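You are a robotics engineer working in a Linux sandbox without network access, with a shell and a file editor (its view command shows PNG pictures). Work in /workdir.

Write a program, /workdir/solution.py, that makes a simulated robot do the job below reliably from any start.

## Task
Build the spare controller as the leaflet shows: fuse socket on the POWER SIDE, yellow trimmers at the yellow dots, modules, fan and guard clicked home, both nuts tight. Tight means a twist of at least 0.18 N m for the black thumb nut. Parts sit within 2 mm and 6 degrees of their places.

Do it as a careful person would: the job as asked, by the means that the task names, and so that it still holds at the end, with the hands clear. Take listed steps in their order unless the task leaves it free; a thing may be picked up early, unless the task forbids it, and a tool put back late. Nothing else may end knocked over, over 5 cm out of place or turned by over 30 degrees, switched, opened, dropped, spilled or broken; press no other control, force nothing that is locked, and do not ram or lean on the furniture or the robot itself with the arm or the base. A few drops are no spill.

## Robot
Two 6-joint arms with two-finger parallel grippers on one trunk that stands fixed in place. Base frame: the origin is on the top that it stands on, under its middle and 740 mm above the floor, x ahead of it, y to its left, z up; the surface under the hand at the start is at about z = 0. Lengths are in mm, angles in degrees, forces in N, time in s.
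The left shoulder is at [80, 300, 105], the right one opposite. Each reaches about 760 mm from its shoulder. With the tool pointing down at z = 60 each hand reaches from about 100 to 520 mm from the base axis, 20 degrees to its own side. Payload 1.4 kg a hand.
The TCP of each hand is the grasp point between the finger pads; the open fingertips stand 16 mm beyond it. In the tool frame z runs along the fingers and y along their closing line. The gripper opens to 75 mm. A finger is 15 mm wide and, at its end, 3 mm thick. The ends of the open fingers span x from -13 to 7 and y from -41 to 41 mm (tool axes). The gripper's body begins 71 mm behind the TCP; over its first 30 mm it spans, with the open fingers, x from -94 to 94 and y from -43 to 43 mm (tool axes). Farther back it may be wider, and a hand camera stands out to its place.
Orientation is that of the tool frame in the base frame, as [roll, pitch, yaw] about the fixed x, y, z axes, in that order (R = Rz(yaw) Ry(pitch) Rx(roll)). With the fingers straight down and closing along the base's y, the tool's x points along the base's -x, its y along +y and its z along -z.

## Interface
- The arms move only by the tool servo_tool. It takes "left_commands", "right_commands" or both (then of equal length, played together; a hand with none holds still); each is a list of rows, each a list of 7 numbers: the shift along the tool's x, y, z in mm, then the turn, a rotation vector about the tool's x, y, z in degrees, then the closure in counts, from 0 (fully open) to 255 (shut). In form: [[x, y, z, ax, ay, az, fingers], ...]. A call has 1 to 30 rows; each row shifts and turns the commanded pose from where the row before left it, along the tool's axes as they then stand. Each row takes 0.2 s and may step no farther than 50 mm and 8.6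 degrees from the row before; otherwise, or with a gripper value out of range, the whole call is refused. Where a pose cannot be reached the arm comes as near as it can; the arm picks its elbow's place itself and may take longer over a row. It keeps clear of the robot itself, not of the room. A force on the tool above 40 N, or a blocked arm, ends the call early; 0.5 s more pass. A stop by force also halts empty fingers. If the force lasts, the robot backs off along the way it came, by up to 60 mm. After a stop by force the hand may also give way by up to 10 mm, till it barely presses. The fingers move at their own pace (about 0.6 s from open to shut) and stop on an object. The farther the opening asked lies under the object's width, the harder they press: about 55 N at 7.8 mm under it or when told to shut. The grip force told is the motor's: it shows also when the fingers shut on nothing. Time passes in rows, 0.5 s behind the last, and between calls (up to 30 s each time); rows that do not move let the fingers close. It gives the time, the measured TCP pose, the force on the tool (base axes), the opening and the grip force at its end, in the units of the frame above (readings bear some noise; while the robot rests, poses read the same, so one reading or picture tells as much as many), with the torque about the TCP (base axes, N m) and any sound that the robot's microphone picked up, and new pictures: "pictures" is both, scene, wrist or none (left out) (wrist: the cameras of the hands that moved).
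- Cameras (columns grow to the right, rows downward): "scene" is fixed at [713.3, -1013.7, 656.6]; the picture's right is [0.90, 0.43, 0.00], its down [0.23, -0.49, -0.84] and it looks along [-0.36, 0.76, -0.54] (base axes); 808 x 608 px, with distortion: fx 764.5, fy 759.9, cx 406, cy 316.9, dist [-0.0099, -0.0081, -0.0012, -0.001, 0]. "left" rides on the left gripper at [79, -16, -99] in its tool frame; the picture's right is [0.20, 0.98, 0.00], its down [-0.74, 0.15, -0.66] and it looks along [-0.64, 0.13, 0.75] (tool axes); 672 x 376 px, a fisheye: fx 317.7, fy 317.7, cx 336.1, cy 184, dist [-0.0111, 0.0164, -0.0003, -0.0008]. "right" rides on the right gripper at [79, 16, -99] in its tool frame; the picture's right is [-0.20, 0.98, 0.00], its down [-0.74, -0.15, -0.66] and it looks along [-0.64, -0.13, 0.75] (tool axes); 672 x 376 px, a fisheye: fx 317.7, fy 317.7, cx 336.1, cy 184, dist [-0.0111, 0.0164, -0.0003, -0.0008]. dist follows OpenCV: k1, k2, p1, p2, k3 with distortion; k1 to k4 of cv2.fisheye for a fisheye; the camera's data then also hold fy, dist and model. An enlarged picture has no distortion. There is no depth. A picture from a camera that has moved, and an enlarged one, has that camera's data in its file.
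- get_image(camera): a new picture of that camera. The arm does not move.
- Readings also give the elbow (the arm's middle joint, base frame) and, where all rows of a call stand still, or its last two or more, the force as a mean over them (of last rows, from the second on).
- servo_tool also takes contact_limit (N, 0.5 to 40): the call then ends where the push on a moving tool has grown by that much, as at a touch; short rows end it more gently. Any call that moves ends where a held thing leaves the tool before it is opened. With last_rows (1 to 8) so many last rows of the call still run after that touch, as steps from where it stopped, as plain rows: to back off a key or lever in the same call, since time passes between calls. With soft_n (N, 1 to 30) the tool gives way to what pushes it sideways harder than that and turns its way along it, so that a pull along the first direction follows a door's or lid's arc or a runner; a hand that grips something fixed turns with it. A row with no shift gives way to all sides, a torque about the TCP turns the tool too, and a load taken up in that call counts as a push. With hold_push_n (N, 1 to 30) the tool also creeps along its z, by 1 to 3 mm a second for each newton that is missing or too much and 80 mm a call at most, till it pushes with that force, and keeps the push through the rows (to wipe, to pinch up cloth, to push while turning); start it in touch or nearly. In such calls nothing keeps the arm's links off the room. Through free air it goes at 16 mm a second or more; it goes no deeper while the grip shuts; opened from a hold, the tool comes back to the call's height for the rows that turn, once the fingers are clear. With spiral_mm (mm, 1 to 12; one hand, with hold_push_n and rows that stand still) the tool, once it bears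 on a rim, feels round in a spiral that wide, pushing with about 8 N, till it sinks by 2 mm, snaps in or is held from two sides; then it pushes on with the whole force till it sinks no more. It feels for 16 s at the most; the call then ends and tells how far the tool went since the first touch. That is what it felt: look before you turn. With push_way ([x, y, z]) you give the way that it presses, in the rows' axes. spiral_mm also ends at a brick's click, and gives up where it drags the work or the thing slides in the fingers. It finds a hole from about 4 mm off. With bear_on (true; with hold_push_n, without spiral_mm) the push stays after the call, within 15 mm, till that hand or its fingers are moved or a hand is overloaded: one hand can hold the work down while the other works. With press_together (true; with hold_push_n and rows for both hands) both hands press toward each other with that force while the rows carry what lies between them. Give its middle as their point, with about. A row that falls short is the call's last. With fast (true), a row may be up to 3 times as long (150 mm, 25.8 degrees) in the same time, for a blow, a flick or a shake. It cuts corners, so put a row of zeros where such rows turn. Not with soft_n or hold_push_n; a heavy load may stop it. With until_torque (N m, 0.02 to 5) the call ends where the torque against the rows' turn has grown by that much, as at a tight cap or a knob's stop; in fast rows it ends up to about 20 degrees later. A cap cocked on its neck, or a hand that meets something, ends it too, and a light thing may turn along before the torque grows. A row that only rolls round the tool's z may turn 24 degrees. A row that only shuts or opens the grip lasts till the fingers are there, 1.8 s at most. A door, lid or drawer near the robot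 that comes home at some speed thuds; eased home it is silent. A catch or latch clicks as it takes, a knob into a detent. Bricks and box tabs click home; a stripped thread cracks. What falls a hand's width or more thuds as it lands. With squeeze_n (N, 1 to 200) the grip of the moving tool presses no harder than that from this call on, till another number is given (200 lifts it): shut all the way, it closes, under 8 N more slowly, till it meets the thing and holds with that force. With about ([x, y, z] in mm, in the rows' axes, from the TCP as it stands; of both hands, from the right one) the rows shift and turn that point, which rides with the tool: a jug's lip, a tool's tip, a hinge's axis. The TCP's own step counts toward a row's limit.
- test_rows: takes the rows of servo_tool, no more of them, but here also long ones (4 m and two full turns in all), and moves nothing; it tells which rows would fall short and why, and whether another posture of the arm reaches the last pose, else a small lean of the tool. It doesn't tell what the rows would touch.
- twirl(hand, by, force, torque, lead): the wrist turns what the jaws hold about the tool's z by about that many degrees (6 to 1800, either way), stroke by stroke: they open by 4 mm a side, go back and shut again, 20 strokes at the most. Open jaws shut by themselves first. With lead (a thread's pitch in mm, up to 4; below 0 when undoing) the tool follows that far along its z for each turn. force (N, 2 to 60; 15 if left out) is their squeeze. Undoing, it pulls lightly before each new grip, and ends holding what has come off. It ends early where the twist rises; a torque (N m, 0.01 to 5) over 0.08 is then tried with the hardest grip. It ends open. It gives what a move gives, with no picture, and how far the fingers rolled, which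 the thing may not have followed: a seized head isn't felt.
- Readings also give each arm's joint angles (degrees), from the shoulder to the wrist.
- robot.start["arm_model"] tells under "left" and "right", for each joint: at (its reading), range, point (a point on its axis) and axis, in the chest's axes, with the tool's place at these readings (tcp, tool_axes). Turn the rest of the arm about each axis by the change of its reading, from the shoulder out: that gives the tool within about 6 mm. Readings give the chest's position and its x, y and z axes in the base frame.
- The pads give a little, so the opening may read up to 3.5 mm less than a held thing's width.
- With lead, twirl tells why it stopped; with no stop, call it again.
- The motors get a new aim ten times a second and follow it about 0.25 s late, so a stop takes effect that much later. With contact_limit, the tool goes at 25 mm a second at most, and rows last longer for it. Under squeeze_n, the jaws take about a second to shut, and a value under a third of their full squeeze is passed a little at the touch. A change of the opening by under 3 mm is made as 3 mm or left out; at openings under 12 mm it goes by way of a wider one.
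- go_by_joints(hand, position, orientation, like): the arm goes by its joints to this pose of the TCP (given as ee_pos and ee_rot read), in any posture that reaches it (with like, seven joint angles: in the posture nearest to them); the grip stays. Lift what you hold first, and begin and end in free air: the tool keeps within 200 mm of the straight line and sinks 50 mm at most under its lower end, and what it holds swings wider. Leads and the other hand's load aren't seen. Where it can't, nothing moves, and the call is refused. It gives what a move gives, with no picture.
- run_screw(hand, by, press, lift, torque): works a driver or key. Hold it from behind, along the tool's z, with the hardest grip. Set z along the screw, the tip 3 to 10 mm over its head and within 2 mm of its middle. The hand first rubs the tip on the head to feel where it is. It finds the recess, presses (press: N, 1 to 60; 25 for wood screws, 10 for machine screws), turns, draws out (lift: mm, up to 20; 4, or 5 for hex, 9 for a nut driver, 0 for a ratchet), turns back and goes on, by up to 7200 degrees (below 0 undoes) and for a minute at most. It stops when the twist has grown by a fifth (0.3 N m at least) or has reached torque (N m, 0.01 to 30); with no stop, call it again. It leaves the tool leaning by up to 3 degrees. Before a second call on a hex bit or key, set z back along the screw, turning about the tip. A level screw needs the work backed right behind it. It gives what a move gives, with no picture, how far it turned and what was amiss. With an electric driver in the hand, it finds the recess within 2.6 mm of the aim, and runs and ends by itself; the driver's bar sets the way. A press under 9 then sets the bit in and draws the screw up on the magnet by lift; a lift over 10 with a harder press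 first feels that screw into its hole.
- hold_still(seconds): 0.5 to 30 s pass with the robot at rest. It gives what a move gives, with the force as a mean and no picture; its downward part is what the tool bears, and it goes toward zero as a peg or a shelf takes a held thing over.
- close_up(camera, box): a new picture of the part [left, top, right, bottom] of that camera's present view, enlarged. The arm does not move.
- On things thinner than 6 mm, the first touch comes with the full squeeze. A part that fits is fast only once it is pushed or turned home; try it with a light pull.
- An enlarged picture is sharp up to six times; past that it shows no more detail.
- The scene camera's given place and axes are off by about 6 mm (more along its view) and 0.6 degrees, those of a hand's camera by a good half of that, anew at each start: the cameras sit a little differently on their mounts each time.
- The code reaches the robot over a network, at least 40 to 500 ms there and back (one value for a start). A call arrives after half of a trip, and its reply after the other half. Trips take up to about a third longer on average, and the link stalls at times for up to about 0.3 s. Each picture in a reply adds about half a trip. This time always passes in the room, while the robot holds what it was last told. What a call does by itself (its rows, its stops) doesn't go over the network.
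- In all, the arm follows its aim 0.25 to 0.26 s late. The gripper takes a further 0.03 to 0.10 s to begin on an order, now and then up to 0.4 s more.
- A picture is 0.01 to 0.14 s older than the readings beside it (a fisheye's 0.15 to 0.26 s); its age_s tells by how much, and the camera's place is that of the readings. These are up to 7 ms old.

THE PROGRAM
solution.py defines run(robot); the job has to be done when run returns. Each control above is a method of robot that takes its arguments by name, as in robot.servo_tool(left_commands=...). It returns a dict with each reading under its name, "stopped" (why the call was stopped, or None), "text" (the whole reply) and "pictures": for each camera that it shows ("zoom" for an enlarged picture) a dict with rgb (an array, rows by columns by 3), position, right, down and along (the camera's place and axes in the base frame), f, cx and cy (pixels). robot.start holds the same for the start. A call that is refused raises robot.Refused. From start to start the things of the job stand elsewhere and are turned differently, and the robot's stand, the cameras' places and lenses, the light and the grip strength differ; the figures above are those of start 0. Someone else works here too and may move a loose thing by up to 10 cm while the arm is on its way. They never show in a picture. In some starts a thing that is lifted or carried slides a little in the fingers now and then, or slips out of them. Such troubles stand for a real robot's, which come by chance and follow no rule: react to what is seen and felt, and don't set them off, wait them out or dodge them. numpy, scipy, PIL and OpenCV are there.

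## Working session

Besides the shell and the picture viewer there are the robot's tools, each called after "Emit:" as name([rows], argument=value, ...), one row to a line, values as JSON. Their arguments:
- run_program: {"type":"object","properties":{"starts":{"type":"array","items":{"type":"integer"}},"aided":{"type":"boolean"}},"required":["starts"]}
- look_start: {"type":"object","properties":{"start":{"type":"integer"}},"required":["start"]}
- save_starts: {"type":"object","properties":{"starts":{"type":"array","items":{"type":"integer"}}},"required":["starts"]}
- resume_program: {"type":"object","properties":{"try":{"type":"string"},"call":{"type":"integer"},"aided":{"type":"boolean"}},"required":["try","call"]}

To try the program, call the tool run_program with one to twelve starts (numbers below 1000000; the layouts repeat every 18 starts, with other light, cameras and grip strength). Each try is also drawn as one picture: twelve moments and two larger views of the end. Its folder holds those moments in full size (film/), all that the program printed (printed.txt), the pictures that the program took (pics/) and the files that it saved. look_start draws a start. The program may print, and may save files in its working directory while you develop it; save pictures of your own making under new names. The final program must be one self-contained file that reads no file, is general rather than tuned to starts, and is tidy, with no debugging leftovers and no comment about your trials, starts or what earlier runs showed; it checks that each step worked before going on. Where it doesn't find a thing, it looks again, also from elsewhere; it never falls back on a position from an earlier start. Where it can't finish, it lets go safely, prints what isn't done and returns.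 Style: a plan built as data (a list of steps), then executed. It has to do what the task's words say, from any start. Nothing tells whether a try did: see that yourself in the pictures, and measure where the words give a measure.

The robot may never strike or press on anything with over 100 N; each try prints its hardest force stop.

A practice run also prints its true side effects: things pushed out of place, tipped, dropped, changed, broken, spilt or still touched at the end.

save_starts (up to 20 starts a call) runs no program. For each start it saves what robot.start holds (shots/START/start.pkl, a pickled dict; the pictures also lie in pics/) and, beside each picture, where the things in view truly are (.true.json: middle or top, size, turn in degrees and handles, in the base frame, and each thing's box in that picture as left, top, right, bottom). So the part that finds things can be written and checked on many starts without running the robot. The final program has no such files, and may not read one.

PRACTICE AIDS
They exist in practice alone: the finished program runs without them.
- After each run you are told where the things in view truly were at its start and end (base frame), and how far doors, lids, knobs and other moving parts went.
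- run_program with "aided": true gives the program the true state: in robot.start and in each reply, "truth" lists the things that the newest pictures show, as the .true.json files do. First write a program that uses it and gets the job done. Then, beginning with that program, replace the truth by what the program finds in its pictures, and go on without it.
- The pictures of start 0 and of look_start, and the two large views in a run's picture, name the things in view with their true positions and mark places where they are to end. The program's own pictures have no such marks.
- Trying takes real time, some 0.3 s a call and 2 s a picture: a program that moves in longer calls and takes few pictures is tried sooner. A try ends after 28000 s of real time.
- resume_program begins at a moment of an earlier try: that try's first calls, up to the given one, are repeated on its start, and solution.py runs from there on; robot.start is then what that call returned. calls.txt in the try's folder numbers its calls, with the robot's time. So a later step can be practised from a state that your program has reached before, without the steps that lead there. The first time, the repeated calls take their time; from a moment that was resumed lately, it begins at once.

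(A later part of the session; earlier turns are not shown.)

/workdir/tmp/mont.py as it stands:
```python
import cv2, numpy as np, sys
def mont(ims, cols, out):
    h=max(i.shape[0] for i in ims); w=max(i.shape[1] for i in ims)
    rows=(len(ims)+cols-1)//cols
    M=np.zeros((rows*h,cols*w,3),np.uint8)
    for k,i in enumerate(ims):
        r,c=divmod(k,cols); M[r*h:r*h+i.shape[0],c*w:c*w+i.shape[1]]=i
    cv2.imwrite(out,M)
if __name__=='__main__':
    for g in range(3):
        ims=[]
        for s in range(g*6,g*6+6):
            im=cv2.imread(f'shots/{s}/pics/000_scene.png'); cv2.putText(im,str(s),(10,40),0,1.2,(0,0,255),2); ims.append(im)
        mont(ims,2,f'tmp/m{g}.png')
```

Emit:
run_program(starts=[72,74,76,78,84,80,75,81,87,82])

```text
start 72: the program ran to its end; ended at 193 s after 87 calls; force stops 8, the hardest at 51 N; side effects: none; picture: runs/045_start72/film.png
truly, at the start (base frame, mm): circuit board middle [185.0, -197.0, 10.0], turned 51.0 degrees; blue hood middle [299.0, 84.0, 23.0], turned 129.0 degrees; motor driver middle [565.0, -261.0, 8.0], turned 27.0 degrees; motor driver middle [651.0, -318.0, 8.0], turned 49.0 degrees; motor driver middle [757.0, -340.0, 8.0], turned -166.0 degrees; motor driver middle [428.0, -218.0, 12.0], turned -117.0 degrees; motor driver middle [378.0, -226.0, 12.0], turned -53.0 degrees; red fuse middle [318.0, -395.0, 4.0], turned 168.0 degrees; terminal block middle [402.0, -76.0, 7.0], turned -18.0 degrees; radio module middle [385.0, -460.0, 8.0], turned 175.0 degrees; black fan middle [570.0, -146.0, 10.0], turned 113.0 degrees; white fan guard middle [644.0, -247.0, 5.0], turned 147.0 degrees; black thumb nut middle [465.0, -36.0, 8.0], turned -20.0 degrees; black thumb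 nut middle [393.0, -315.0, 8.0], turned 164.0 degrees; leaflet middle [611.0, 45.0, 133.0], turned -45.0 degrees; l-shaped letter middle [718.0, -562.0, 9.0], turned 125.0 degrees
truly, at the end (base frame, mm): circuit board middle [185.0, -197.0, 10.0], turned 51.0 degrees; blue hood middle [299.0, 84.0, 23.0], turned 129.0 degrees; motor driver middle [565.0, -261.0, 8.0], turned 27.0 degrees; motor driver middle [651.0, -318.0, 8.0], turned 49.0 degrees; motor driver middle [757.0, -340.0, 8.0], turned -166.0 degrees; motor driver middle [428.0, -218.0, 12.0], turned -117.0 degrees; motor driver middle [396.0, -193.0, 12.0], turned -6.0 degrees; red fuse middle [318.0, -395.0, 4.0], turned 168.0 degrees; terminal block middle [402.0, -76.0, 7.0], turned -18.0 degrees; radio module middle [385.0, -460.0, 8.0], turned 175.0 degrees; black fan middle [570.0, -146.0, 10.0], turned 113.0 degrees; white fan guard middle [644.0, -247.0, 5.0], turned 147.0 degrees; black thumb nut middle [465.0, -36.0, 8.0], turned -20.0 degrees; black thumb nut middle [393.0, -315.0, 8.0], turned 164.0 degrees; leaflet middle [-192.0, 558.0, 133.0], turned -45.0 degrees; blue motor plate middle [-211.0, 298.0, 6.0], turned -49.0 degrees
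board: the driver has slipped
board: the right arm was stopped: stopped in row 6 (right hand): the force on the tool passed its limit at 51 N (the readings are from after the stop); the commanded pose is now the measured one
board: the right arm was stopped: stopped in row 5 (right hand): the force on the tool passed its limit at 44 N (the readings are from after the stop); the commanded pose is now the measured one
board: the right arm was stopped: stopped in row 5 (right hand): the force on the tool passed its limit at 43 N (the readings are from after the stop); the commanded pose is now the measured one
board: the right arm was stopped: stopped in row 5 (right hand): the force on the tool passed its limit at 42 N (the readings are from after the stop); the commanded pose is now the measured one
board: the right arm was stopped: stopped in row 5 (right hand): the force on the tool passed its limit at 47 N (the readings are from after the stop); the commanded pose is now the measured one
board: the right arm was stopped: stopped in row 5 (right hand): the force on the tool passed its limit at 46 N (the readings are from after the stop); the commanded pose is now the measured one
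board: the right arm was stopped: stopped in row 4 (right hand): the force on the tool passed its limit at 46 N (the readings are from after the stop); the commanded pose is now the measured one
board: the right arm was stopped: stopped in row 4 (right hand): the force on the tool passed its limit at 44 N (the readings are from after the stop); the commanded pose is now the measured one
board: the right arm was stopped: stopped in row 7 (right hand): the held thing left the tool; the commanded pose is now the measured one
Not done: board, driver 1, driver 2, driver 3, driver 4, driver 5, radio, terminal block, fuse, hood, fan, guard, nut 1, nut 2

start 74: the program ran to its end; ended at 2341 s after 1087 calls; force stops 0; side effects: none; picture: runs/045_start74/film.png
truly, at the start (base frame, mm): circuit board middle [143.0, -91.0, 16.0], turned 161.0 degrees; blue hood middle [296.0, 50.0, 23.0], turned -52.0 degrees; motor driver middle [429.0, -450.0, 8.0], turned 23.0 degrees; motor driver middle [671.0, -261.0, 8.0], turned 119.0 degrees; motor driver middle [651.0, -349.0, 8.0], turned -81.0 degrees; motor driver middle [306.0, -196.0, 8.0], turned -9.0 degrees; motor driver middle [345.0, -298.0, 8.0], turned 34.0 degrees; red fuse middle [506.0, -180.0, 4.0], turned 121.0 degrees; terminal block middle [290.0, -271.0, 7.0], turned 2.0 degrees; radio module middle [511.0, -587.0, 8.0], turned 111.0 degrees; black fan middle [635.0, -211.0, 10.0], turned -153.0 degrees; white fan guard middle [682.0, -441.0, 5.0], turned -52.0 degrees; black thumb nut middle [419.0, -53.0, 8.0], turned -29.0 degrees; black thumb nut middle [577.0, -123.0, 8.0], turned 17.0 degrees; leaflet middle [617.0, 36.0, 133.0], turned -46.0 degrees; l-shaped letter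 middle [718.0, -562.0, 9.0], turned 125.0 degrees
truly, at the end (base frame, mm): blue hood middle [384.0, -180.0, 38.0], turned -45.0 degrees; motor driver middle [404.0, -161.0, 24.0], turned -46.0 degrees; motor driver middle [440.0, -198.0, 24.0], turned -45.0 degrees; red fuse middle [329.0, -170.0, 23.0], turned 133.0 degrees; black fan middle [384.0, -180.0, 61.0], turned 135.0 degrees; white fan guard middle [384.0, -180.0, 69.0], turned -45.0 degrees; black thumb nut middle [433.0, -228.0, 58.0], turned -79.0 degrees; black thumb nut middle [337.0, -132.0, 58.0], turned 139.0 degrees; leaflet middle [-192.0, 558.0, 133.0], turned -45.0 degrees; blue motor plate middle [-211.0, 298.0, 6.0], turned -49.0 degrees; roller base middle [-375.0, 375.0, 51.0], turned -45.0 degrees; stepper motor middle [-123.0, 228.0, 36.0], turned 55.0 degrees
driver 5: the driver is not where it was
The controller is built.

start 76: the program ran to its end; ended at 1844 s after 970 calls; force stops 0; side effects: none; picture: runs/045_start76/film.png
truly, at the start (base frame, mm): circuit board middle [188.0, 641.0, 17.0], turned -11.0 degrees; blue hood middle [478.0, 805.0, 23.0], turned -124.0 degrees; motor driver middle [468.0, 49.0, 8.0], turned 97.0 degrees; motor driver middle [395.0, 161.0, 8.0], turned 31.0 degrees; motor driver middle [459.0, 431.0, 8.0], turned 134.0 degrees; motor driver middle [451.0, 149.0, 8.0], turned -44.0 degrees; motor driver middle [266.0, 443.0, 14.0], turned -23.0 degrees; red fuse middle [177.0, 248.0, 4.0], turned 36.0 degrees; terminal block middle [406.0, 415.0, 7.0], turned 132.0 degrees; radio module middle [150.0, 176.0, 8.0], turned 127.0 degrees; black fan middle [381.0, 252.0, 10.0], turned 121.0 degrees; white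 fan guard middle [489.0, 165.0, 5.0], turned -79.0 degrees; black thumb nut middle [342.0, 636.0, 8.0], turned 79.0 degrees; black thumb nut middle [448.0, 310.0, 8.0], turned -173.0 degrees; routed sign board middle [295.0, -400.0, 9.0], turned -90.0 degrees; o-shaped letter middle [430.0, -135.0, 9.0], turned -70.0 degrees
truly, at the end (base frame, mm): circuit board middle [295.0, 449.0, 20.0], turned -90.0 degrees; blue hood middle [294.0, 449.0, 38.0], turned 90.0 degrees; motor driver middle [322.0, 397.0, 24.0], turned -91.0 degrees; motor driver middle [322.0, 449.0, 24.0], turned -90.0 degrees; motor driver middle [322.0, 475.0, 24.0], turned -90.0 degrees; motor driver middle [322.0, 423.0, 24.0], turned -90.0 degrees; motor driver middle [322.0, 501.0, 24.0], turned -90.0 degrees; terminal block middle [260.0, 449.0, 23.0], turned 89.0 degrees; black fan middle [294.0, 449.0, 61.0], turned -180.0 degrees; white fan guard middle [294.0, 449.0, 69.0], turned 0.0 degrees; black thumb nut middle [295.0, 518.0, 58.0], turned 139.0 degrees; black thumb nut middle [295.0, 382.0, 58.0], turned -122.0 degrees
hood: the left arm was stopped: stopped in row 5 (left hand): the held thing left the tool; the commanded pose is now the measured one
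The controller is built.

start 78: the program ran to its end; ended at 2041 s after 1108 calls; force stops 0; side effects: none; picture: runs/045_start78/film.png
truly, at the start (base frame, mm): circuit board middle [159.0, 655.0, 10.0], turned -82.0 degrees; blue hood middle [414.0, 862.0, 23.0], turned 74.0 degrees; motor driver middle [419.0, 338.0, 8.0], turned 144.0 degrees; motor driver middle [378.0, 264.0, 8.0], turned -99.0 degrees; motor driver middle [383.0, 555.0, 8.0], turned -51.0 degrees; motor driver middle [280.0, 500.0, 12.0], turned 84.0 degrees; motor driver middle [373.0, 139.0, 8.0], turned -50.0 degrees; red fuse middle [104.0, 430.0, 4.0], turned 59.0 degrees; terminal block middle [465.0, 621.0, 7.0], turned -151.0 degrees; radio module middle [205.0, 180.0, 8.0], turned 169.0 degrees; black fan middle [376.0, 419.0, 10.0], turned -69.0 degrees; white fan guard middle [478.0, 200.0, 5.0], turned 88.0 degrees; black thumb nut middle [389.0, 613.0, 8.0], turned 41.0 degrees; black thumb nut middle [474.0, 510.0, 8.0], turned 98.0 degrees; routed sign board middle [295.0, -300.0, 9.0], turned -90.0 degrees; leaflet middle [599.0, -300.0, 133.0], turned -90.0 degrees
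truly, at the end (base frame, mm): circuit board middle [295.0, 549.0, 20.0], turned -90.0 degrees; blue hood middle [295.0, 549.0, 38.0], turned 90.0 degrees; motor driver middle [322.0, 549.0, 24.0], turned -90.0 degrees; motor driver middle [322.0, 523.0, 24.0], turned -90.0 degrees; motor driver middle [322.0, 601.0, 24.0], turned -90.0 degrees; motor driver middle [322.0, 575.0, 24.0], turned -90.0 degrees; motor driver middle [322.0, 497.0, 24.0], turned -90.0 degrees; red fuse middle [262.0, 595.0, 23.0], turned 90.0 degrees; terminal block middle [260.0, 549.0, 23.0], turned 90.0 degrees; black fan middle [295.0, 549.0, 61.0], turned -90.0 degrees; white fan guard middle [295.0, 549.0, 69.0], turned 180.0 degrees; black thumb nut middle [295.0, 618.0, 58.0], turned -39.0 degrees; black thumb nut middle [295.0, 482.0, 58.0], turned -84.0 degrees
driver 1: the fingers missed the driver
The controller is built.

start 84: the program ran to its end; ended at 2414 s after 1046 calls; force stops 0; side effects: none; picture: runs/045_start84/film.png
truly, at the start (base frame, mm): circuit board middle [252.0, 606.0, 18.0], turned 7.0 degrees; blue hood middle [499.0, 682.0, 23.0], turned -29.0 degrees; motor driver middle [195.0, 345.0, 8.0], turned 52.0 degrees; motor driver middle [302.0, 310.0, 12.0], turned 105.0 degrees; motor driver middle [96.0, 64.0, 8.0], turned -122.0 degrees; motor driver middle [353.0, 446.0, 8.0], turned 108.0 degrees; motor driver middle [173.0, 418.0, 8.0], turned -108.0 degrees; red fuse middle [194.0, 82.0, 4.0], turned -74.0 degrees; terminal block middle [254.0, -35.0, 7.0], turned 125.0 degrees; radio module middle [143.0, 148.0, 8.0], turned -89.0 degrees; black fan middle [449.0, 199.0, 10.0], turned -21.0 degrees; white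 fan guard middle [431.0, 65.0, 5.0], turned -15.0 degrees; black thumb nut middle [452.0, 499.0, 8.0], turned -2.0 degrees; black thumb nut middle [409.0, 302.0, 8.0], turned 114.0 degrees; o-shaped letter middle [430.0, -235.0, 9.0], turned -70.0 degrees; e-shaped letter middle [345.0, -235.0, 9.0], turned -115.0 degrees
truly, at the end (base frame, mm): circuit board middle [294.0, 349.0, 20.0], turned -90.0 degrees; blue hood middle [294.0, 351.0, 38.0], turned -90.0 degrees; motor driver middle [321.0, 349.0, 24.0], turned -90.0 degrees; motor driver middle [321.0, 375.0, 24.0], turned -90.0 degrees; motor driver middle [321.0, 401.0, 24.0], turned -89.0 degrees; black fan middle [294.0, 351.0, 61.0], turned -180.0 degrees; white fan guard middle [294.0, 351.0, 69.0], turned -180.0 degrees; black thumb nut middle [295.0, 418.0, 58.0], turned 175.0 degrees; black thumb nut middle [295.0, 282.0, 58.0], turned -80.0 degrees
board: the fingers missed the driver
The controller is built.

start 80: the program ran to its end; ended at 2666 s after 1369 calls; force stops 0; side effects: none; picture: runs/045_start80/film.png
truly, at the start (base frame, mm): circuit board middle [176.0, -143.0, 10.0], turned 172.0 degrees; blue hood middle [323.0, 38.0, 23.0], turned -42.0 degrees; motor driver middle [665.0, -216.0, 8.0], turned -120.0 degrees; motor driver middle [502.0, -249.0, 8.0], turned 70.0 degrees; motor driver middle [495.0, -444.0, 8.0], turned -164.0 degrees; motor driver middle [386.0, -138.0, 12.0], turned -54.0 degrees; motor driver middle [448.0, -104.0, 8.0], turned 122.0 degrees; red fuse middle [382.0, -368.0, 4.0], turned 6.0 degrees; terminal block middle [715.0, -301.0, 7.0], turned -134.0 degrees; radio module middle [742.0, -390.0, 8.0], turned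 60.0 degrees; black fan middle [580.0, -218.0, 10.0], turned 136.0 degrees; white fan guard middle [739.0, -186.0, 5.0], turned -134.0 degrees; black thumb nut middle [407.0, -52.0, 8.0], turned 1.0 degrees; black thumb nut middle [495.0, -73.0, 8.0], turned 8.0 degrees; leaflet middle [577.0, 59.0, 133.0], turned -46.0 degrees; l-shaped letter middle [718.0, -562.0, 9.0], turned 125.0 degrees
truly, at the end (base frame, mm): circuit board middle [385.0, -180.0, 20.0], turned -45.0 degrees; blue hood middle [386.0, -181.0, 38.0], turned 135.0 degrees; motor driver middle [404.0, -161.0, 24.0], turned -45.0 degrees; motor driver middle [386.0, -142.0, 24.0], turned -45.0 degrees; motor driver middle [422.0, -179.0, 24.0], turned -45.0 degrees; motor driver middle [367.0, -124.0, 24.0], turned -46.0 degrees; terminal block middle [360.0, -204.0, 23.0], turned 135.0 degrees; radio module middle [395.0, -235.0, 22.0], turned 135.0 degrees; black fan middle [386.0, -181.0, 61.0], turned -45.0 degrees; white fan guard middle [386.0, -181.0, 69.0], turned 135.0 degrees; black thumb nut middle [337.0, -132.0, 58.0], turned -73.0 degrees; black thumb nut middle [433.0, -228.0, 58.0], turned -51.0 degrees
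board: not enough values to unpack (expected 2, got 0)
board: not enough values to unpack (expected 2, got 0)
board: not enough values to unpack (expected 2, got 0)
board: not enough values to unpack (expected 2, got 0)
driver 1: the driver is not where it was
radio: the fingers missed the radio
terminal block: the terminal block cannot be taken hold of
terminal block: the terminal block cannot be taken hold of
terminal block: the terminal block cannot be taken hold of
terminal block: the terminal block cannot be taken hold of
The controller is built.

start 75: the program ran to its end; ended at 2521 s after 1237 calls; force stops 0; side effects: none; picture: runs/045_start75/film.png
truly, at the start (base frame, mm): circuit board middle [105.0, 568.0, 10.0], turned -6.0 degrees; blue hood middle [404.0, 720.0, 23.0], turned -71.0 degrees; motor driver middle [164.0, 317.0, 8.0], turned 135.0 degrees; motor driver middle [445.0, 112.0, 8.0], turned -136.0 degrees; motor driver middle [479.0, 258.0, 8.0], turned -130.0 degrees; motor driver middle [137.0, 254.0, 8.0], turned 169.0 degrees; motor driver middle [165.0, 52.0, 8.0], turned -112.0 degrees; red fuse middle [134.0, 428.0, 4.0], turned 90.0 degrees; terminal block middle [309.0, 381.0, 16.0], turned 76.0 degrees; radio module middle [182.0, 239.0, 8.0], turned -28.0 degrees; black fan middle [432.0, 337.0, 10.0], turned 70.0 degrees; white fan guard middle [389.0, 193.0, 5.0], turned 84.0 degrees; black thumb nut middle [433.0, 526.0, 8.0], turned -2.0 degrees; black thumb nut middle [429.0, 469.0, 8.0], turned 171.0 degrees; routed sign board middle [295.0, -400.0, 9.0], turned -90.0 degrees; o-shaped letter middle [430.0, -135.0, 9.0], turned -70.0 degrees
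truly, at the end (base frame, mm): blue hood middle [294.0, 449.0, 38.0], turned -90.0 degrees; motor driver middle [322.0, 424.0, 24.0], turned -90.0 degrees; motor driver middle [322.0, 476.0, 24.0], turned -90.0 degrees; motor driver middle [322.0, 450.0, 24.0], turned -90.0 degrees; terminal block middle [260.0, 449.0, 23.0], turned 91.0 degrees; black fan middle [294.0, 449.0, 61.0], turned 90.0 degrees; white fan guard middle [294.0, 449.0, 69.0], turned -180.0 degrees; black thumb nut middle [295.0, 518.0, 58.0], turned 4.0 degrees; black thumb nut middle [295.0, 382.0, 58.0], turned -27.0 degrees
fuse: the fingers missed the fuse
hood: the hood does not go in
hood: the hood does not go in
The controller is built.

start 81: the program ran to its end; ended at 1236 s after 587 calls; force stops 0; side effects: none; picture: runs/045_start81/film.png
truly, at the start (base frame, mm): circuit board middle [159.0, -36.0, 18.0], turned 39.0 degrees; blue hood middle [330.0, 50.0, 23.0], turned -34.0 degrees; motor driver middle [432.0, -187.0, 12.0], turned -52.0 degrees; motor driver middle [380.0, -466.0, 8.0], turned -111.0 degrees; motor driver middle [512.0, -147.0, 8.0], turned 26.0 degrees; motor driver middle [713.0, -262.0, 8.0], turned 55.0 degrees; motor driver middle [275.0, -187.0, 8.0], turned 172.0 degrees; red fuse middle [338.0, -276.0, 4.0], turned 113.0 degrees; terminal block middle [639.0, -260.0, 7.0], turned 146.0 degrees; radio module middle [570.0, -276.0, 8.0], turned -124.0 degrees; black fan middle [592.0, -168.0, 10.0], turned 176.0 degrees; white fan guard middle [660.0, -321.0, 5.0], turned -57.0 degrees; black thumb nut middle [447.0, -113.0, 8.0], turned -134.0 degrees; black thumb nut middle [524.0, -69.0, 8.0], turned 89.0 degrees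; leaflet middle [611.0, 45.0, 133.0], turned -45.0 degrees; l-shaped letter middle [718.0, -562.0, 9.0], turned 125.0 degrees
truly, at the end (base frame, mm): circuit board middle [386.0, -180.0, 20.0], turned -45.0 degrees; blue hood middle [330.0, 50.0, 23.0], turned -34.0 degrees; motor driver middle [405.0, -161.0, 24.0], turned -45.0 degrees; motor driver middle [424.0, -180.0, 24.0], turned -45.0 degrees; motor driver middle [387.0, -143.0, 24.0], turned -45.0 degrees; motor driver middle [442.0, -198.0, 24.0], turned -45.0 degrees; motor driver middle [369.0, -124.0, 24.0], turned -45.0 degrees; red fuse middle [338.0, -276.0, 4.0], turned 113.0 degrees; terminal block middle [639.0, -260.0, 7.0], turned 146.0 degrees; radio module middle [570.0, -276.0, 8.0], turned -124.0 degrees; black fan middle [592.0, -168.0, 10.0], turned 176.0 degrees; white fan guard middle [660.0, -321.0, 5.0], turned -57.0 degrees; black thumb nut middle [447.0, -113.0, 8.0], turned -134.0 degrees; black thumb nut middle [524.0, -69.0, 8.0], turned 89.0 degrees; stepper motor middle [-123.0, 228.0, 36.0], turned 55.0 degrees
board: the fingers missed the board
driver 5: the driver has slipped
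radio: the radio cannot be taken hold of
radio: the radio cannot be taken hold of
radio: the radio cannot be taken hold of
radio: the radio cannot be taken hold of
radio: the radio cannot be taken hold of
radio: the radio cannot be taken hold of
radio: the radio cannot be taken hold of
radio: the radio cannot be taken hold of
radio: the radio cannot be taken hold of
radio: the radio cannot be taken hold of
Not done: radio, terminal block, fuse, hood, fan, guard, nut 1, nut 2

start 87: the program ran to its end; ended at 2489 s after 1014 calls; force stops 0; side effects: none; picture: runs/045_start87/film.png
truly, at the start (base frame, mm): circuit board middle [166.0, -94.0, 20.0], turned -20.0 degrees; blue hood middle [377.0, 158.0, 23.0], turned -160.0 degrees; motor driver middle [438.0, -413.0, 8.0], turned 84.0 degrees; motor driver middle [455.0, -605.0, 8.0], turned 144.0 degrees; motor driver middle [511.0, -538.0, 8.0], turned 147.0 degrees; motor driver middle [348.0, -378.0, 8.0], turned 84.0 degrees; motor driver middle [593.0, -585.0, 8.0], turned 130.0 degrees; red fuse middle [374.0, -543.0, 4.0], turned -4.0 degrees; terminal block middle [381.0, -286.0, 11.0], turned 170.0 degrees; radio module middle [670.0, -512.0, 8.0], turned -37.0 degrees; black fan middle [559.0, -292.0, 10.0], turned -97.0 degrees; white fan guard middle [660.0, -401.0, 5.0], turned -22.0 degrees; black thumb nut middle [470.0, -123.0, 8.0], turned 57.0 degrees; black thumb nut middle [486.0, -187.0, 8.0], turned 75.0 degrees; leaflet middle [644.0, -62.0, 133.0], turned -47.0 degrees
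truly, at the end (base frame, mm): circuit board middle [385.0, -251.0, 20.0], turned -46.0 degrees; blue hood middle [384.0, -251.0, 38.0], turned -45.0 degrees; black fan middle [384.0, -251.0, 61.0], turned -135.0 degrees; white fan guard middle [384.0, -251.0, 69.0], turned -45.0 degrees; black thumb nut middle [337.0, -203.0, 58.0], turned 179.0 degrees; black thumb nut middle [433.0, -299.0, 58.0], turned 59.0 degrees
driver 2: the driver is not where it was
The controller is built.

start 82: the program ran to its end; ended at 2147 s after 1103 calls; force stops 0; side effects: none; picture: runs/045_start82/film.png
truly, at the start (base frame, mm): circuit board middle [306.0, 707.0, 15.0], turned 91.0 degrees; blue hood middle [472.0, 662.0, 23.0], turned -127.0 degrees; motor driver middle [218.0, 181.0, 8.0], turned -75.0 degrees; motor driver middle [559.0, 39.0, 8.0], turned 113.0 degrees; motor driver middle [277.0, 300.0, 12.0], turned 39.0 degrees; motor driver middle [401.0, 134.0, 8.0], turned 149.0 degrees; motor driver middle [195.0, 7.0, 8.0], turned 140.0 degrees; red fuse middle [230.0, 242.0, 4.0], turned -11.0 degrees; terminal block middle [406.0, 281.0, 7.0], turned 169.0 degrees; radio module middle [168.0, 101.0, 8.0], turned 58.0 degrees; black fan middle [436.0, 207.0, 10.0], turned 172.0 degrees; white fan guard middle [393.0, 34.0, 5.0], turned 98.0 degrees; black thumb nut middle [416.0, 496.0, 8.0], turned -156.0 degrees; black thumb nut middle [464.0, 320.0, 8.0], turned 21.0 degrees; o-shaped letter middle [430.0, -235.0, 9.0], turned -70.0 degrees; e-shaped letter middle [345.0, -235.0, 9.0], turned -115.0 degrees
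truly, at the end (base frame, mm): circuit board middle [295.0, 351.0, 20.0], turned -90.0 degrees; blue hood middle [294.0, 351.0, 38.0], turned -90.0 degrees; motor driver middle [323.0, 299.0, 24.0], turned -90.0 degrees; motor driver middle [322.0, 403.0, 24.0], turned -89.0 degrees; motor driver middle [322.0, 351.0, 24.0], turned -90.0 degrees; red fuse middle [262.0, 396.0, 23.0], turned 91.0 degrees; terminal block middle [260.0, 350.0, 23.0], turned 90.0 degrees; black fan middle [294.0, 351.0, 61.0], turned -180.0 degrees; white fan guard middle [294.0, 351.0, 69.0], turned -180.0 degrees; black thumb nut middle [295.0, 282.0, 58.0], turned 19.0 degrees; black thumb nut middle [295.0, 418.0, 58.0], turned 85.0 degrees
The controller is built.
```

```bash
cd /workdir; grep END runs/045*/log.txt; grep -v -E ' lag |spot ' runs/045_start72/log.txt | cut -c1-260 | head -70
```

```text
runs/045_start72/log.txt:84 END  maxrss 296 MB wall 356 cpu 69
runs/045_start74/log.txt:1087 END  maxrss 296 MB wall 2864 cpu 500
runs/045_start75/log.txt:1237 END  maxrss 315 MB wall 3007 cpu 537
runs/045_start76/log.txt:970 END  maxrss 314 MB wall 2462 cpu 462
runs/045_start78/log.txt:1108 END  maxrss 333 MB wall 2555 cpu 394
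runs/045_start80/log.txt:1369 END  maxrss 430 MB wall 3261 cpu 724
runs/045_start81/log.txt:587 END  maxrss 411 MB wall 2000 cpu 533
runs/045_start82/log.txt:1103 END  maxrss 297 MB wall 2792 cpu 546
runs/045_start84/log.txt:1046 END  maxrss 297 MB wall 2966 cpu 587
runs/045_start87/log.txt:1014 END  maxrss 296 MB wall 2993 cpu 543
18 mount 0.88x0.99/0.14 [-4.77  0.55  3.13  0.    0.04 -0.07]
19 calibrate 0.85x0.93/0.89 [-15.54  -8.71  -4.28  -2.54   1.42   1.14]
19 trim  [ 0.24  0.02  0.24  1.93  1.77 -0.92 -0.2 ]
22 calibrate 0.89x0.96/0.90 [0.25 1.   0.74 0.11 0.2  0.03]
22 trim  [ 0.26 -0.13  0.27  2.17  1.7  -0.81 -0.44]
25 calibrate 0.90x0.92/0.92 [-0.56 -0.   -0.34 -0.07 -0.03  0.02]
25 trim  [ 0.24 -0.12  0.29  2.15  1.67 -0.9  -0.72]
28 calibrate 0.82x0.92/0.94 [ 0.22  0.4  -0.06 -0.05 -0.09  0.04]
28 trim  [ 0.25 -0.12  0.3   2.12  1.69 -0.89 -1.  ]
31 survey  [ 376.5 -184.1   33. ]
31 CHECKPOINT bearings  [wall 154 cpu 31 mem 296] t=68
34 survey  [ 367.7 -231.3   11. ]
34 route driver right  [4005.9    8.8   14.2   25.   366.9 -230.5   11. ]
37 sight driver 0.96x0.81/0.63 [ 0.59  3.23 -0.91 -0.74  0.38 -0.06]
41 at grip  [-0.5 -0.2 -1.4  0.1 -0.1 -0.  24.2 -0.4]
43 shut  [14.6  14.2   3.19  0.55 -0.09  0.23  0.22 -4.11]
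45 hold driver 0.41x0.61/0.49 [-3.48 -0.12 -0.25 -0.17  8.33  0.52 12.3 ]
45 TROUBLE board  the driver has slipped @ persist>fit>clear_way>take>pick>sense_hold
48 set down  [299.5 -71.5   8.7   1.   23.7   2.5   0.   -0.1]
49    >  servo_tool stopped in row 6 (right hand): the force on the tool passed its limit at 51 N (the readings are from after the stop); the commanded pose is now the measured one STOPPED stopped in row 6 (right hand): the force on the tool passed its limit a
49 TROUBLE board  the right arm was stopped: stopped in row 6 (right hand): the force on the tool passed its limit at 51 N (the readings are from after the stop); the commanded pose is now the measured one @ persist>recover>put_aside>set_down>travel>go
52 set down  [299.5 -71.5   8.7   1.   23.7   2.5   0.   -0.1]
53    >  servo_tool stopped in row 5 (right hand): the force on the tool passed its limit at 44 N (the readings are from after the stop); the commanded pose is now the measured one STOPPED stopped in row 5 (right hand): the force on the tool passed its limit a
53 TROUBLE board  the right arm was stopped: stopped in row 5 (right hand): the force on the tool passed its limit at 44 N (the readings are from after the stop); the commanded pose is now the measured one @ persist>recover>put_aside>set_down>travel>go
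56 set down  [299.5 -71.5   8.7   1.   23.7   2.5   0.   -0.1]
57    >  servo_tool stopped in row 5 (right hand): the force on the tool passed its limit at 43 N (the readings are from after the stop); the commanded pose is now the measured one STOPPED stopped in row 5 (right hand): the force on the tool passed its limit a
57 TROUBLE board  the right arm was stopped: stopped in row 5 (right hand): the force on the tool passed its limit at 43 N (the readings are from after the stop); the commanded pose is now the measured one @ persist>recover>put_aside>set_down>travel>go
60 set down  [299.5 -71.5   8.7   1.   23.7   2.5   0.   -0.1]
61    >  servo_tool stopped in row 5 (right hand): the force on the tool passed its limit at 42 N (the readings are from after the stop); the commanded pose is now the measured one STOPPED stopped in row 5 (right hand): the force on the tool passed its limit a
61 TROUBLE board  the right arm was stopped: stopped in row 5 (right hand): the force on the tool passed its limit at 42 N (the readings are from after the stop); the commanded pose is now the measured one @ persist>recover>put_aside>set_down>travel>go
64 set down  [299.5 -71.5   8.7   1.   23.7   2.5   0.   -0.1]
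65    >  servo_tool stopped in row 5 (right hand): the force on the tool passed its limit at 47 N (the readings are from after the stop); the commanded pose is now the measured one STOPPED stopped in row 5 (right hand): the force on the tool passed its limit a
65 TROUBLE board  the right arm was stopped: stopped in row 5 (right hand): the force on the tool passed its limit at 47 N (the readings are from after the stop); the commanded pose is now the measured one @ persist>recover>put_aside>set_down>travel>go
68 set down  [299.5 -71.5   8.7   1.   23.7   2.5   0.   -0.1]
69    >  servo_tool stopped in row 5 (right hand): the force on the tool passed its limit at 46 N (the readings are from after the stop); the commanded pose is now the measured one STOPPED stopped in row 5 (right hand): the force on the tool passed its limit a
69 TROUBLE board  the right arm was stopped: stopped in row 5 (right hand): the force on the tool passed its limit at 46 N (the readings are from after the stop); the commanded pose is now the measured one @ persist>recover>put_aside>set_down>travel>go
71 set down  [299.5 -71.5   8.7   1.   23.7   2.5   0.   -0.1]
72    >  servo_tool stopped in row 4 (right hand): the force on the tool passed its limit at 46 N (the readings are from after the stop); the commanded pose is now the measured one STOPPED stopped in row 4 (right hand): the force on the tool passed its limit a
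72 TROUBLE board  the right arm was stopped: stopped in row 4 (right hand): the force on the tool passed its limit at 46 N (the readings are from after the stop); the commanded pose is now the measured one @ persist>recover>put_aside>set_down>travel>go
74 set down  [299.5 -71.5   8.7   1.   23.7   2.5   0.   -0.1]
75    >  servo_tool stopped in row 4 (right hand): the force on the tool passed its limit at 44 N (the readings are from after the stop); the commanded pose is now the measured one STOPPED stopped in row 4 (right hand): the force on the tool passed its limit a
75 TROUBLE board  the right arm was stopped: stopped in row 4 (right hand): the force on the tool passed its limit at 44 N (the readings are from after the stop); the commanded pose is now the measured one @ persist>recover>put_aside>set_down>travel>go
77 set down  [299.5 -71.5   8.7   1.   23.7   2.5   0.   -0.1]
78    >  servo_tool stopped in row 7 (right hand): the held thing left the tool; the commanded pose is now the measured one STOPPED stopped in row 7 (right hand): the held thing left the tool; the commanded pose is now the measured one
78 TROUBLE board  the right arm was stopped: stopped in row 7 (right hand): the held thing left the tool; the commanded pose is now the measured one @ persist>recover>put_aside>set_down>travel>go
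84 END  maxrss 296 MB wall 356 cpu 69
```

```bash
cd /workdir; cat src/e_arm.py
```

```text
# ---------------------------------------------------------------- arms

# Joints: turn, shoulder, elbow, wrist pitch, wrist side, roll; the axis of each and the link before it.
AXES = (2, 1, 1, 1, 0, 2)
LINKS = ((0, 0, 0), (20, 0, 105), (0, 0, 264), (-60, 0, 245), (0, 0, 74), (0, 0, 0))
TOOL = pose((44, 0, 166.3))
# The left arm's ranges. Turned farther inward it would meet the pole; stretched farther, it sways.
LOWEST, HIGHEST = np.array([-91, -86, 36, -86, -86, -117.0]), np.array([140, 116, 172, 87, 86, 117.0])
ENDS = np.array([180, 180, 180, 87, 87, 118])
SAG = np.array([0, 0.15, 0.08, 0, 0, 0])
FRICTION = np.array([0.17, 0.65, 0.38, 0.22, 0.27, 0.25])
FULL_OPENING = 75.0
FOLDED, PARKED = np.array([0, -20, 60, 85, 0, 0.0]), np.array([135, 0, 55, 85, 0, 0.0])
FINGER_TIP = np.array([0.55, 0, 16])
# Sections of a finger: z, then its span in x and, from the opening outward, in y.
FINGER = ((16, -4.7, 5.8, 0.06, 2.8), (-11, -31.8, 6.1, 0.6, 7.4), (-26, -50, 6.6, 1.6, 13.2),
          (-46, -93, 7.2, 2.9, 23), (-66, -93, 8, 3, 31))
# Balls that fill the left hand: middle and radius.
HAND_BALLS = np.array([(10, 34, 0, 0), (10, -34, 0, 0), (-13, 25, -65, 26), (-13, -25, -65, 26), (-80, 26, -70, 23),
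                       (-80, -26, -70, 23), (-33, 0, -106, 45), (70, -17, -119, 20)])


def turning(axis, angles):
    """A stack of turns about one of the three axes."""
    frames = np.tile(np.eye(4), np.shape(angles) + (1, 1))
    i, j = (axis + 1) % 3, (axis + 2) % 3
    frames[..., i, i] = frames[..., j, j] = np.cos(np.radians(angles))
    frames[..., j, i] = np.sin(np.radians(angles))
    frames[..., i, j] = -frames[..., j, i]
    return frames


def fingers(opening):
    solids = []
    for side in both(1):
        rings = [box((x0, x1), sorted((side * (opening / 2 + y0), side * (opening / 2 + y1))), (z, z), "black").top
                 for z, x0, x1, y0, y1 in FINGER]
        solids += [Solid(foot, top, "black") for top, foot in zip(rings, rings[1:])]
    return solids


def hand_body(side):
    """Plate, motor and camera, in the tool frame."""
    camera = box(span(11.5), span(15, -16 * side), span(11.5), "other")
    return [box((-94, 8), span(43), (-85, -58), "other"), box((-92, -72), span(15), (-102, -80), "other"),
            rod(-44, 0, 33, (-200, -80), "other", 8), box((-15, 85), span(12, -8 * side), (-118, -103), "other"),
            shifted(pose((89, 0, -101), (0, 45, 0)), camera)]


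ARM_LINKS = [Shape(solids) for solids in (
    [rod(0, 0, 48, (0, 140), "other", 8)], [box(span(40), span(42), (-40, 300), "other")],
    [box((-92, 40), span(44), (-40, 70), "other"), box((-92, -28), span(34), (0, 280), "other")],
    [box((-48, 40), span(44), (-40, 110), "other")], [box(span(42), span(38), (-36, 60), "other")])]
STAND = Shape([
    rod(0, 0, 54, (0, 45), "other"), rod(0, 0, 42, (0, 140), "other", 8),
    shifted(pose((0, 0, 90), (0, -17, 0)), rod(0, 0, 28, (0, 480), "other", 8)),
    box((-200, -75), span(80), (520, 630), "other"),
    *[box(span(37, 60), span(101, y), (0, 3), "other") for y in both(300)]])


class Trouble(Exception):
    """An action did not go as planned."""


class Link:
    """Passes calls on to the robot, and notes whether it hears a part click home."""

    def __init__(self, robot):
        self.robot, self.start, self.clicked = robot, robot.start, False

    def __getattr__(self, control):
        def call(**arguments):
            try:
                reply = getattr(self.robot, control)(**arguments)
            except self.robot.Refused as refusal:
                raise Trouble(f"{control} was refused: {refusal}") from refusal
            self.clicked |= bool(re.search("heard:.*(snap|click)", reply["text"]))
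            return reply
        return call


class Arm:
    """One arm. Its joints and poses are the true ones, as far as its trim is known."""

    def __init__(self, robot, name):
        self.robot, self.name, self.side = robot, name, 1 if name == "left" else -1
        self.foot = np.array([60.0, 300.0 * self.side, 0.0])
        self.reply, self.lens = robot.start, robot.start["pictures"][name]
        self.trim = np.zeros(6)
        self.mount = self.given_mount = inv(self.read_pose) @ camera_pose(self.lens)
        self.grey = grey_tone(self.lens["rgb"])
        self.parked = PARKED * (self.side, 1, 1, 1, 1, 1)
        self.command, self.closure, self.calibrated = None, 0, False
        self.held, self.hold = None, None       # the thing in the hand, and its pose in the tool frame

    def frames(self, joints):
        """The frames of the six links and the tool, for joints or a stack of them."""
        frames = [pose(self.foot)]
        for axis, link, angles in zip(AXES, LINKS, np.moveaxis(joints, -1, 0)):
            frames.append(frames[-1] @ pose(link) @ turning(axis, angles))
        return frames[1:] + [frames[-1] @ TOOL]

    def tool_at(self, joints):
        return self.frames(joints)[-1]

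    def solve(self, tools):
        """The joints for a tool pose or a stack of them; not numbers where the arm is too short."""
        wrist = (tools @ inv(TOOL))[..., :3, 3] - self.foot - 105 * UP
        turn = np.degrees(np.arctan2(wrist[..., 1], wrist[..., 0]))
        tools = turning(2, -turn) @ tools
        side = -np.degrees(np.arcsin(np.clip(tools[..., 1, 2], -1, 1)))
        pitch = np.arctan2(tools[..., 0, 2], tools[..., 2, 2]) % (2 * np.pi)
        out = norm(wrist[..., :2], axis=-1) - 20 - 74 * np.sin(pitch)
        up = wrist[..., 2] - 74 * np.cos(pitch)
        upper, fore = 264, np.hypot(60, 245)
        cosine = (out ** 2 + up ** 2 - upper ** 2 - fore ** 2) / (2 * upper * fore)
        bend = np.arccos(np.where(abs(cosine) < 0.985, cosine, np.nan))
        shoulder = np.degrees(np.arctan2(out, up) - np.arctan2(fore * np.sin(bend), upper + fore * cosine))
        elbow, pitch = np.degrees(bend + np.arctan2(60, 245)), np.degrees(pitch)
        rolled = turning(0, -side) @ turning(1, -pitch) @ tools
        roll = np.degrees(np.arctan2(rolled[..., 1, 0], rolled[..., 0, 0]))
        return np.stack([turn, shoulder, elbow, pitch - shoulder - elbow, side, roll], -1)

    def elbowroom(self, joints):
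        """For a stack of joints: how far the hand keeps from the arm's foot, upper arm and axis."""
        frames = self.frames(joints)
        middles = HAND_BALLS[:, :3] * (1, self.side, 1)
        foot = norm(np.maximum(abs(carry(frames[-1], middles) - self.foot) - (42, 116, 76), 0), axis=2)
        upper = norm(np.minimum(carry(inv(frames[1]) @ frames[-1], middles) - (14.5, 0, 0), (1e3, 1e3, 0)), axis=2)
        return np.minimum((np.minimum(foot, upper - 35) - HAND_BALLS[:, 3]).min(1) - 4,
                          (inv(frames[0]) @ frames[4])[:, 0, 3] - 50)

    def leeway(self, joints):
        """How far the nearest joint is from its end, or the hand from the arm itself; below 0 if out of reach."""
        stack = np.atleast_2d(joints - self.trim)
        mirrored = stack * (self.side, 1, 1, 1, 1, 1)
        leeway = np.nan_to_num(np.minimum(mirrored - LOWEST, HIGHEST - mirrored).min(1), nan=-99)
        folded = (leeway > 0) & (stack[:, 2] > 95)
        if folded.any():
            leeway[folded] = np.minimum(leeway[folded], self.elbowroom(stack[folded]) / 2)
        return leeway.reshape(joints.shape[:-1])

    def bodies(self, joints):
        """The shapes that make up the arm, with their poses."""
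        frames = self.frames(joints)
        return [*zip(ARM_LINKS, frames), (Shape(hand_body(self.side) + fingers(self.opening)), frames[-1])]

    def above(self, tool, height):
        """Joints so far above a tool pose."""
        return self.rise(self.solve(tool), height)[-1]

    def rise(self, joints, height):
        """Joints on a way up from these: straight up where the arm can, else by the shoulder or the elbow."""
        path, steps = [joints], int(np.ceil(height / 8))
        for _ in range(steps):
            last, frames = path[-1], self.frames(path[-1])
            options = [self.solve(moved(frames[-1], height / steps * UP))]
            for joint in (1, 2):
                lever = carry(inv(frames[0]), frames[-1][:3, 3])[0] - carry(inv(frames[0]), frames[joint][:3, 3])[0]
                options.append(last - np.eye(6)[joint] * np.degrees(height / steps / max(lever, 70)))
            least = min(1, self.leeway(last)) - 1e-6
            able = (each for each in options if self.leeway(each) > least and abs(each - last).max() < 7)
            path.append(next(able, last))
        return path

    def read(self, name):
        return self.reply[f"{self.name}_{name}"]

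    @property
    def read_pose(self):
        frame = pose(self.read("ee_pos"))
        frame[:3, :3] = Rotation.from_euler("xyz", self.read("ee_rot"), degrees=True).as_matrix()
        return frame

    @property
    def read_joints(self):
        return self.solve(self.read_pose)

    @property
    def joints(self):
        return self.read_joints + self.trim

    @property
    def tool(self):
        return self.tool_at(self.joints)

    @property
    def opening(self):
        return self.read("gripper_width")

    def rolled(self, tool):
        """How far the hand has turned on from a tool pose, about its z."""
        roll = self.joints[5] - self.solve(tool)[5]
        return roll + heading((inv(tool @ spin(z=roll)) @ self.tool)[:3, 0])

    def relax(self):
        """Sets the command to where the arm is, which ends any push."""
        self.command = self.read_joints
        with suppress(Trouble):
            self.reply = self.robot.go_by_joints(hand=self.name, position=self.read("ee_pos"),
                                                 orientation=self.read("ee_rot"), like=self.read("joint angles"))

    def send(self, steps, **options):
        rows = [[*map(float, step), self.closure] for step in steps]
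        self.reply = self.robot.servo_tool(**{f"{self.name}_commands": rows}, **options)
        ended = bool(self.reply["stopped"]) or "out of reach" in self.reply["text"]
        if ended or "hold_push_n" in options:
            self.command = None
        return not ended

    def lead(self, command, way):
        """What to add to a command, so that joints that go this way overcome their friction."""
        lag = np.clip(command - self.read_joints + SAG, -1.3 * FRICTION, 1.3 * FRICTION)
        moving = np.sign(way) * np.maximum(np.sign(way) * lag, 0.85 * FRICTION)
        share = np.clip(abs(way) / 0.08 - 0.5, 0, 1)
        return share * moving + (1 - share) * lag - SAG

    def follow(self, path, stride=45.0, **options):
        """Goes through these joints by rows no longer than the stride; False if the call ended early."""
        if not np.isfinite(path).all():
            raise Trouble(f"the {self.name} arm is too short")
        if self.command is None:
            self.relax()
        path = [self.read_joints] + [joints - self.trim for joints in path]
        commands = [joints + self.lead(self.command, joints - last) for last, joints in zip(path, path[1:])]
        rows = []
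        for command in np.clip(commands, -ENDS, ENDS):
            for count in itertools.count(1):
                tools = self.tool_at(np.linspace(self.command, command, count + 1))
                steps = np.array([np.r_[step[:3, 3], turn_of(step)] for step in inv(tools[:-1]) @ tools[1:]])
                if norm(steps[:, :3], axis=1).max() <= stride and norm(steps[:, 3:], axis=1).max() <= 8.4:
                    break
            rows += list(steps)
            self.command = command
        return all(self.send(rows[first:first + 30], **options) for first in range(0, len(rows), 30))

    def settle(self, joints, within=0.5, tries=3):
        """Creeps up on these joints until the tool is within so many mm of where they put it."""
        for _ in range(tries):
            miss = offset(self.tool, self.tool_at(joints))
            if norm(miss[:3]) < within and norm(miss[3:]) < within:
                return
            if not self.follow([joints], stride=max(norm(miss[:3]) / 2, 3)):
                raise Trouble("the hand met something")

    def bear_down(self, force, **options):
        self.send(np.zeros((8, 6)), hold_push_n=force, push_way=(-UP @ self.tool[:3, :3]).tolist(), **options)

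    def open_to(self, opening, now=True):
        self.closure = int(np.clip(round(255 * (1 - opening / FULL_OPENING)), 0, 255))
        if now:
            self.send([np.zeros(6)])

    def view(self, point, radius):
        """An enlarged picture from the hand's camera of what lies within a radius of a point."""
        seen = carry(inv(self.tool @ self.mount), point)
        angle = np.arctan2(norm(seen[:2]), seen[2])
        bent = angle * np.polyval([*self.lens["dist"][::-1], 1], angle ** 2)
        middle = (self.lens["cx"], self.lens["cy"]) + self.lens["f"] * bent * seen[:2] / (norm(seen[:2]) + 1e-9)
        size = np.array(self.lens["rgb"].shape[1::-1])
        half = np.clip(self.lens["f"] * np.arctan(radius / norm(seen)), 45, (250, size[1] / 2)).astype(int)
        middle = np.clip(middle, half, size - half).astype(int)
        frame = np.r_[middle - half, middle + half].tolist()
        picture = self.robot.close_up(camera=self.name, box=frame)["pictures"]["zoom"]
        camera = self.tool @ self.mount @ inv(self.read_pose @ self.given_mount) @ camera_pose(picture)
        return View(picture, camera, exposed(picture["rgb"], self.grey))

    def find_mount(self):
        """Corrects the place of the hand's camera by where it sees the fingertips."""
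        view, tool = self.view(self.tool[:3, 3], 60), self.tool
        view.size[1] = min(view.size[1], view.project(carry(tool, [(6, 45, -30), (6, -45, -30)]))[:, 1].min())
        shape = Shape(fingers(self.opening))
        starts = [tool @ pose(shift) for shift in np.r_[np.zeros((1, 3)), 4 * np.eye(3), -4 * np.eye(3)]]
        first = max((view.refine(shape, start, (4, 0.3), 5, 300) for start in starts), key=lambda fit: fit.score)
        fit = view.refine(shape, placed(tool, first.pose[:3, 3]), (2.5, 0.3), 1.5)
        DEV("mount", view, [(shape, fit)], offset(np.eye(4), inv(tool) @ fit.pose))
        if fit.score > 0.4:
            self.mount = inv(fit.pose) @ tool @ self.mount
        return fit.score > 0.4
```

```bash
cd /workdir/tmp; cat rr.py mm.py; python rr.py 045_start72 40 56; ls ../runs/045_start72/v; python mm.py a.png 3 ../runs/045_start72/v/0034*.jpg ../runs/045_start72/v/0037*.jpg ../runs/045_start72/v/0045*.jpg
```

```text
import sys,re
run,a,b=sys.argv[1],int(sys.argv[2]),int(sys.argv[3])
for blk in open(f'/workdir/runs/{run}/replies.txt').read().split('--- ')[1:]:
    n=int(blk.split()[0])
    if a<=n<=b and 'close_up' not in blk[:30]:
        head=blk.split('\n')[0]; h='left' if 'left' in head else 'right'
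        g=lambda k:(re.search(h+'_'+k+r': (.*)',blk) or [0,''])[1].replace(' ','')
        x=[l for l in blk.split('\n')[1:] if not re.match(r'(time_s|(left|right)_[a-z_ ]+:|chest|(left|right) joints allow|stops so far)',l) and l.strip()]
        print(n,head.split()[1][:5],re.sub(r".*commands': |'|push_way.*",'',head)[:22] if 'servo' in head else '',g('ee_pos'),g('joint angles'),g('ft_force'),g('gripper_width'),' '.join(x)[:90])
import sys,cv2
sys.path.insert(0,'/workdir/tmp')
from mont import mont
out=sys.argv[1]; cols=int(sys.argv[2]); 
sc=1.0; fs=sys.argv[3:]
if fs[0].startswith('x'): sc=float(fs[0][1:]); fs=fs[1:]
ims=[]
for f in fs:
    im=cv2.imread(f)
    if sc!=1: im=cv2.resize(im,None,fx=sc,fy=sc,interpolation=cv2.INTER_AREA if sc<1 else cv2.INTER_CUBIC)
    cv2.putText(im,f.split('/')[-1][:-4],(4,16),0,0.55,(0,0,255),1); ims.append(im)
mont(ims,cols,out)
40 servo 3} [376.1,-243.8,39.4] [4.2,12.3,0.0,110.1,57.0,64.1,-91.8] [-0.6,0.0,0.2] 31.9 
41 servo 5} [377.4,-243.5,24.9] [4.2,13.7,0.0,111.9,53.9,64.1,-92.1] [0.1,-0.1,0.6] 31.9 
42 servo 1} [377.4,-244.0,23.9] [4.2,13.7,0.0,112.1,53.6,64.1,-92.1] [-0.2,0.7,1.5] 31.9 
43 servo 1} [373.7,-244.3,23.4] [4.3,13.7,0.0,112.2,55.1,64.5,-96.4] [-0.6,-1.8,5.8] 14.6 
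44 servo 6} [372.5,-244.5,27.1] [4.8,14.4,0.0,110.3,58.4,65.7,-100.7] [-1.9,1.7,-24.9] 12.3 
46 servo 1} [372.6,-244.6,27.3] [4.9,14.8,0.0,109.8,59.0,65.9,-100.9] [-1.3,1.6,-26.4] 12.0 
47 go_by  [373.1,-244.3,24.8] [5.1,15.0,0.0,110.1,58.7,66.2,-103.0] [0.2,-0.6,2.1] 11.2 
48 servo 5} [372.9,-244.8,26.9] [5.3,14.9,0.0,109.6,59.6,66.8,-103.7] [-0.8,1.9,-19.9] 10.9 
49 servo 22} [373.9,-241.2,27.4] [13.6,15.2,0.0,108.8,58.0,80.8,-92.2] [0.2,-0.5,-0.2] 10.4 stopped in row 6 (right hand): the force on the tool passed its limit at 51 N (the reading
50 servo 1} [373.2,-241.5,27.5] [13.6,15.2,0.0,108.8,58.1,80.7,-92.0] [-0.5,-0.4,-2.8] 10.4 
51 go_by  [373.5,-241.3,27.3] [13.7,15.3,0.0,108.8,58.4,81.0,-94.0] [0.5,-1.4,0.7] 9.8 
52 servo 5} [372.6,-241.5,28.7] [13.6,15.3,0.0,108.3,59.4,80.9,-94.6] [-2.4,-2.8,-19.1] 9.5 
53 servo 20} [374.2,-241.1,27.9] [13.5,17.0,0.0,106.5,62.0,81.0,-100.6] [-0.2,-0.3,-0.4] 8.1 stopped in row 5 (right hand): the force on the tool passed its limit at 44 N (the reading
54 servo 1} [373.9,-241.2,27.9] [13.5,17.0,0.0,106.5,62.1,81.0,-100.6] [0.2,-1.2,-2.0] 7.8 
55 go_by  [374.1,-240.9,27.7] [13.6,17.0,0.0,106.5,62.2,81.1,-101.9] [-0.1,-0.4,1.1] 7.6 
56 servo 5} [374.0,-241.7,29.5] [13.4,17.3,0.0,105.7,63.5,80.9,-103.3] [-3.9,-2.9,-19.1] 7.3 
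0018.pkl
0018_mount.jpg
0019.pkl
0019_calibrate.jpg
0022.pkl
0022_calibrate.jpg
0025.pkl
0025_calibrate.jpg
0028.pkl
0028_calibrate.jpg
0031.pkl
0031_survey.jpg
0034.pkl
0034_survey.jpg
0037.pkl
0037_sight_driver.jpg
0045.pkl
0045_hold_driver.jpg
```

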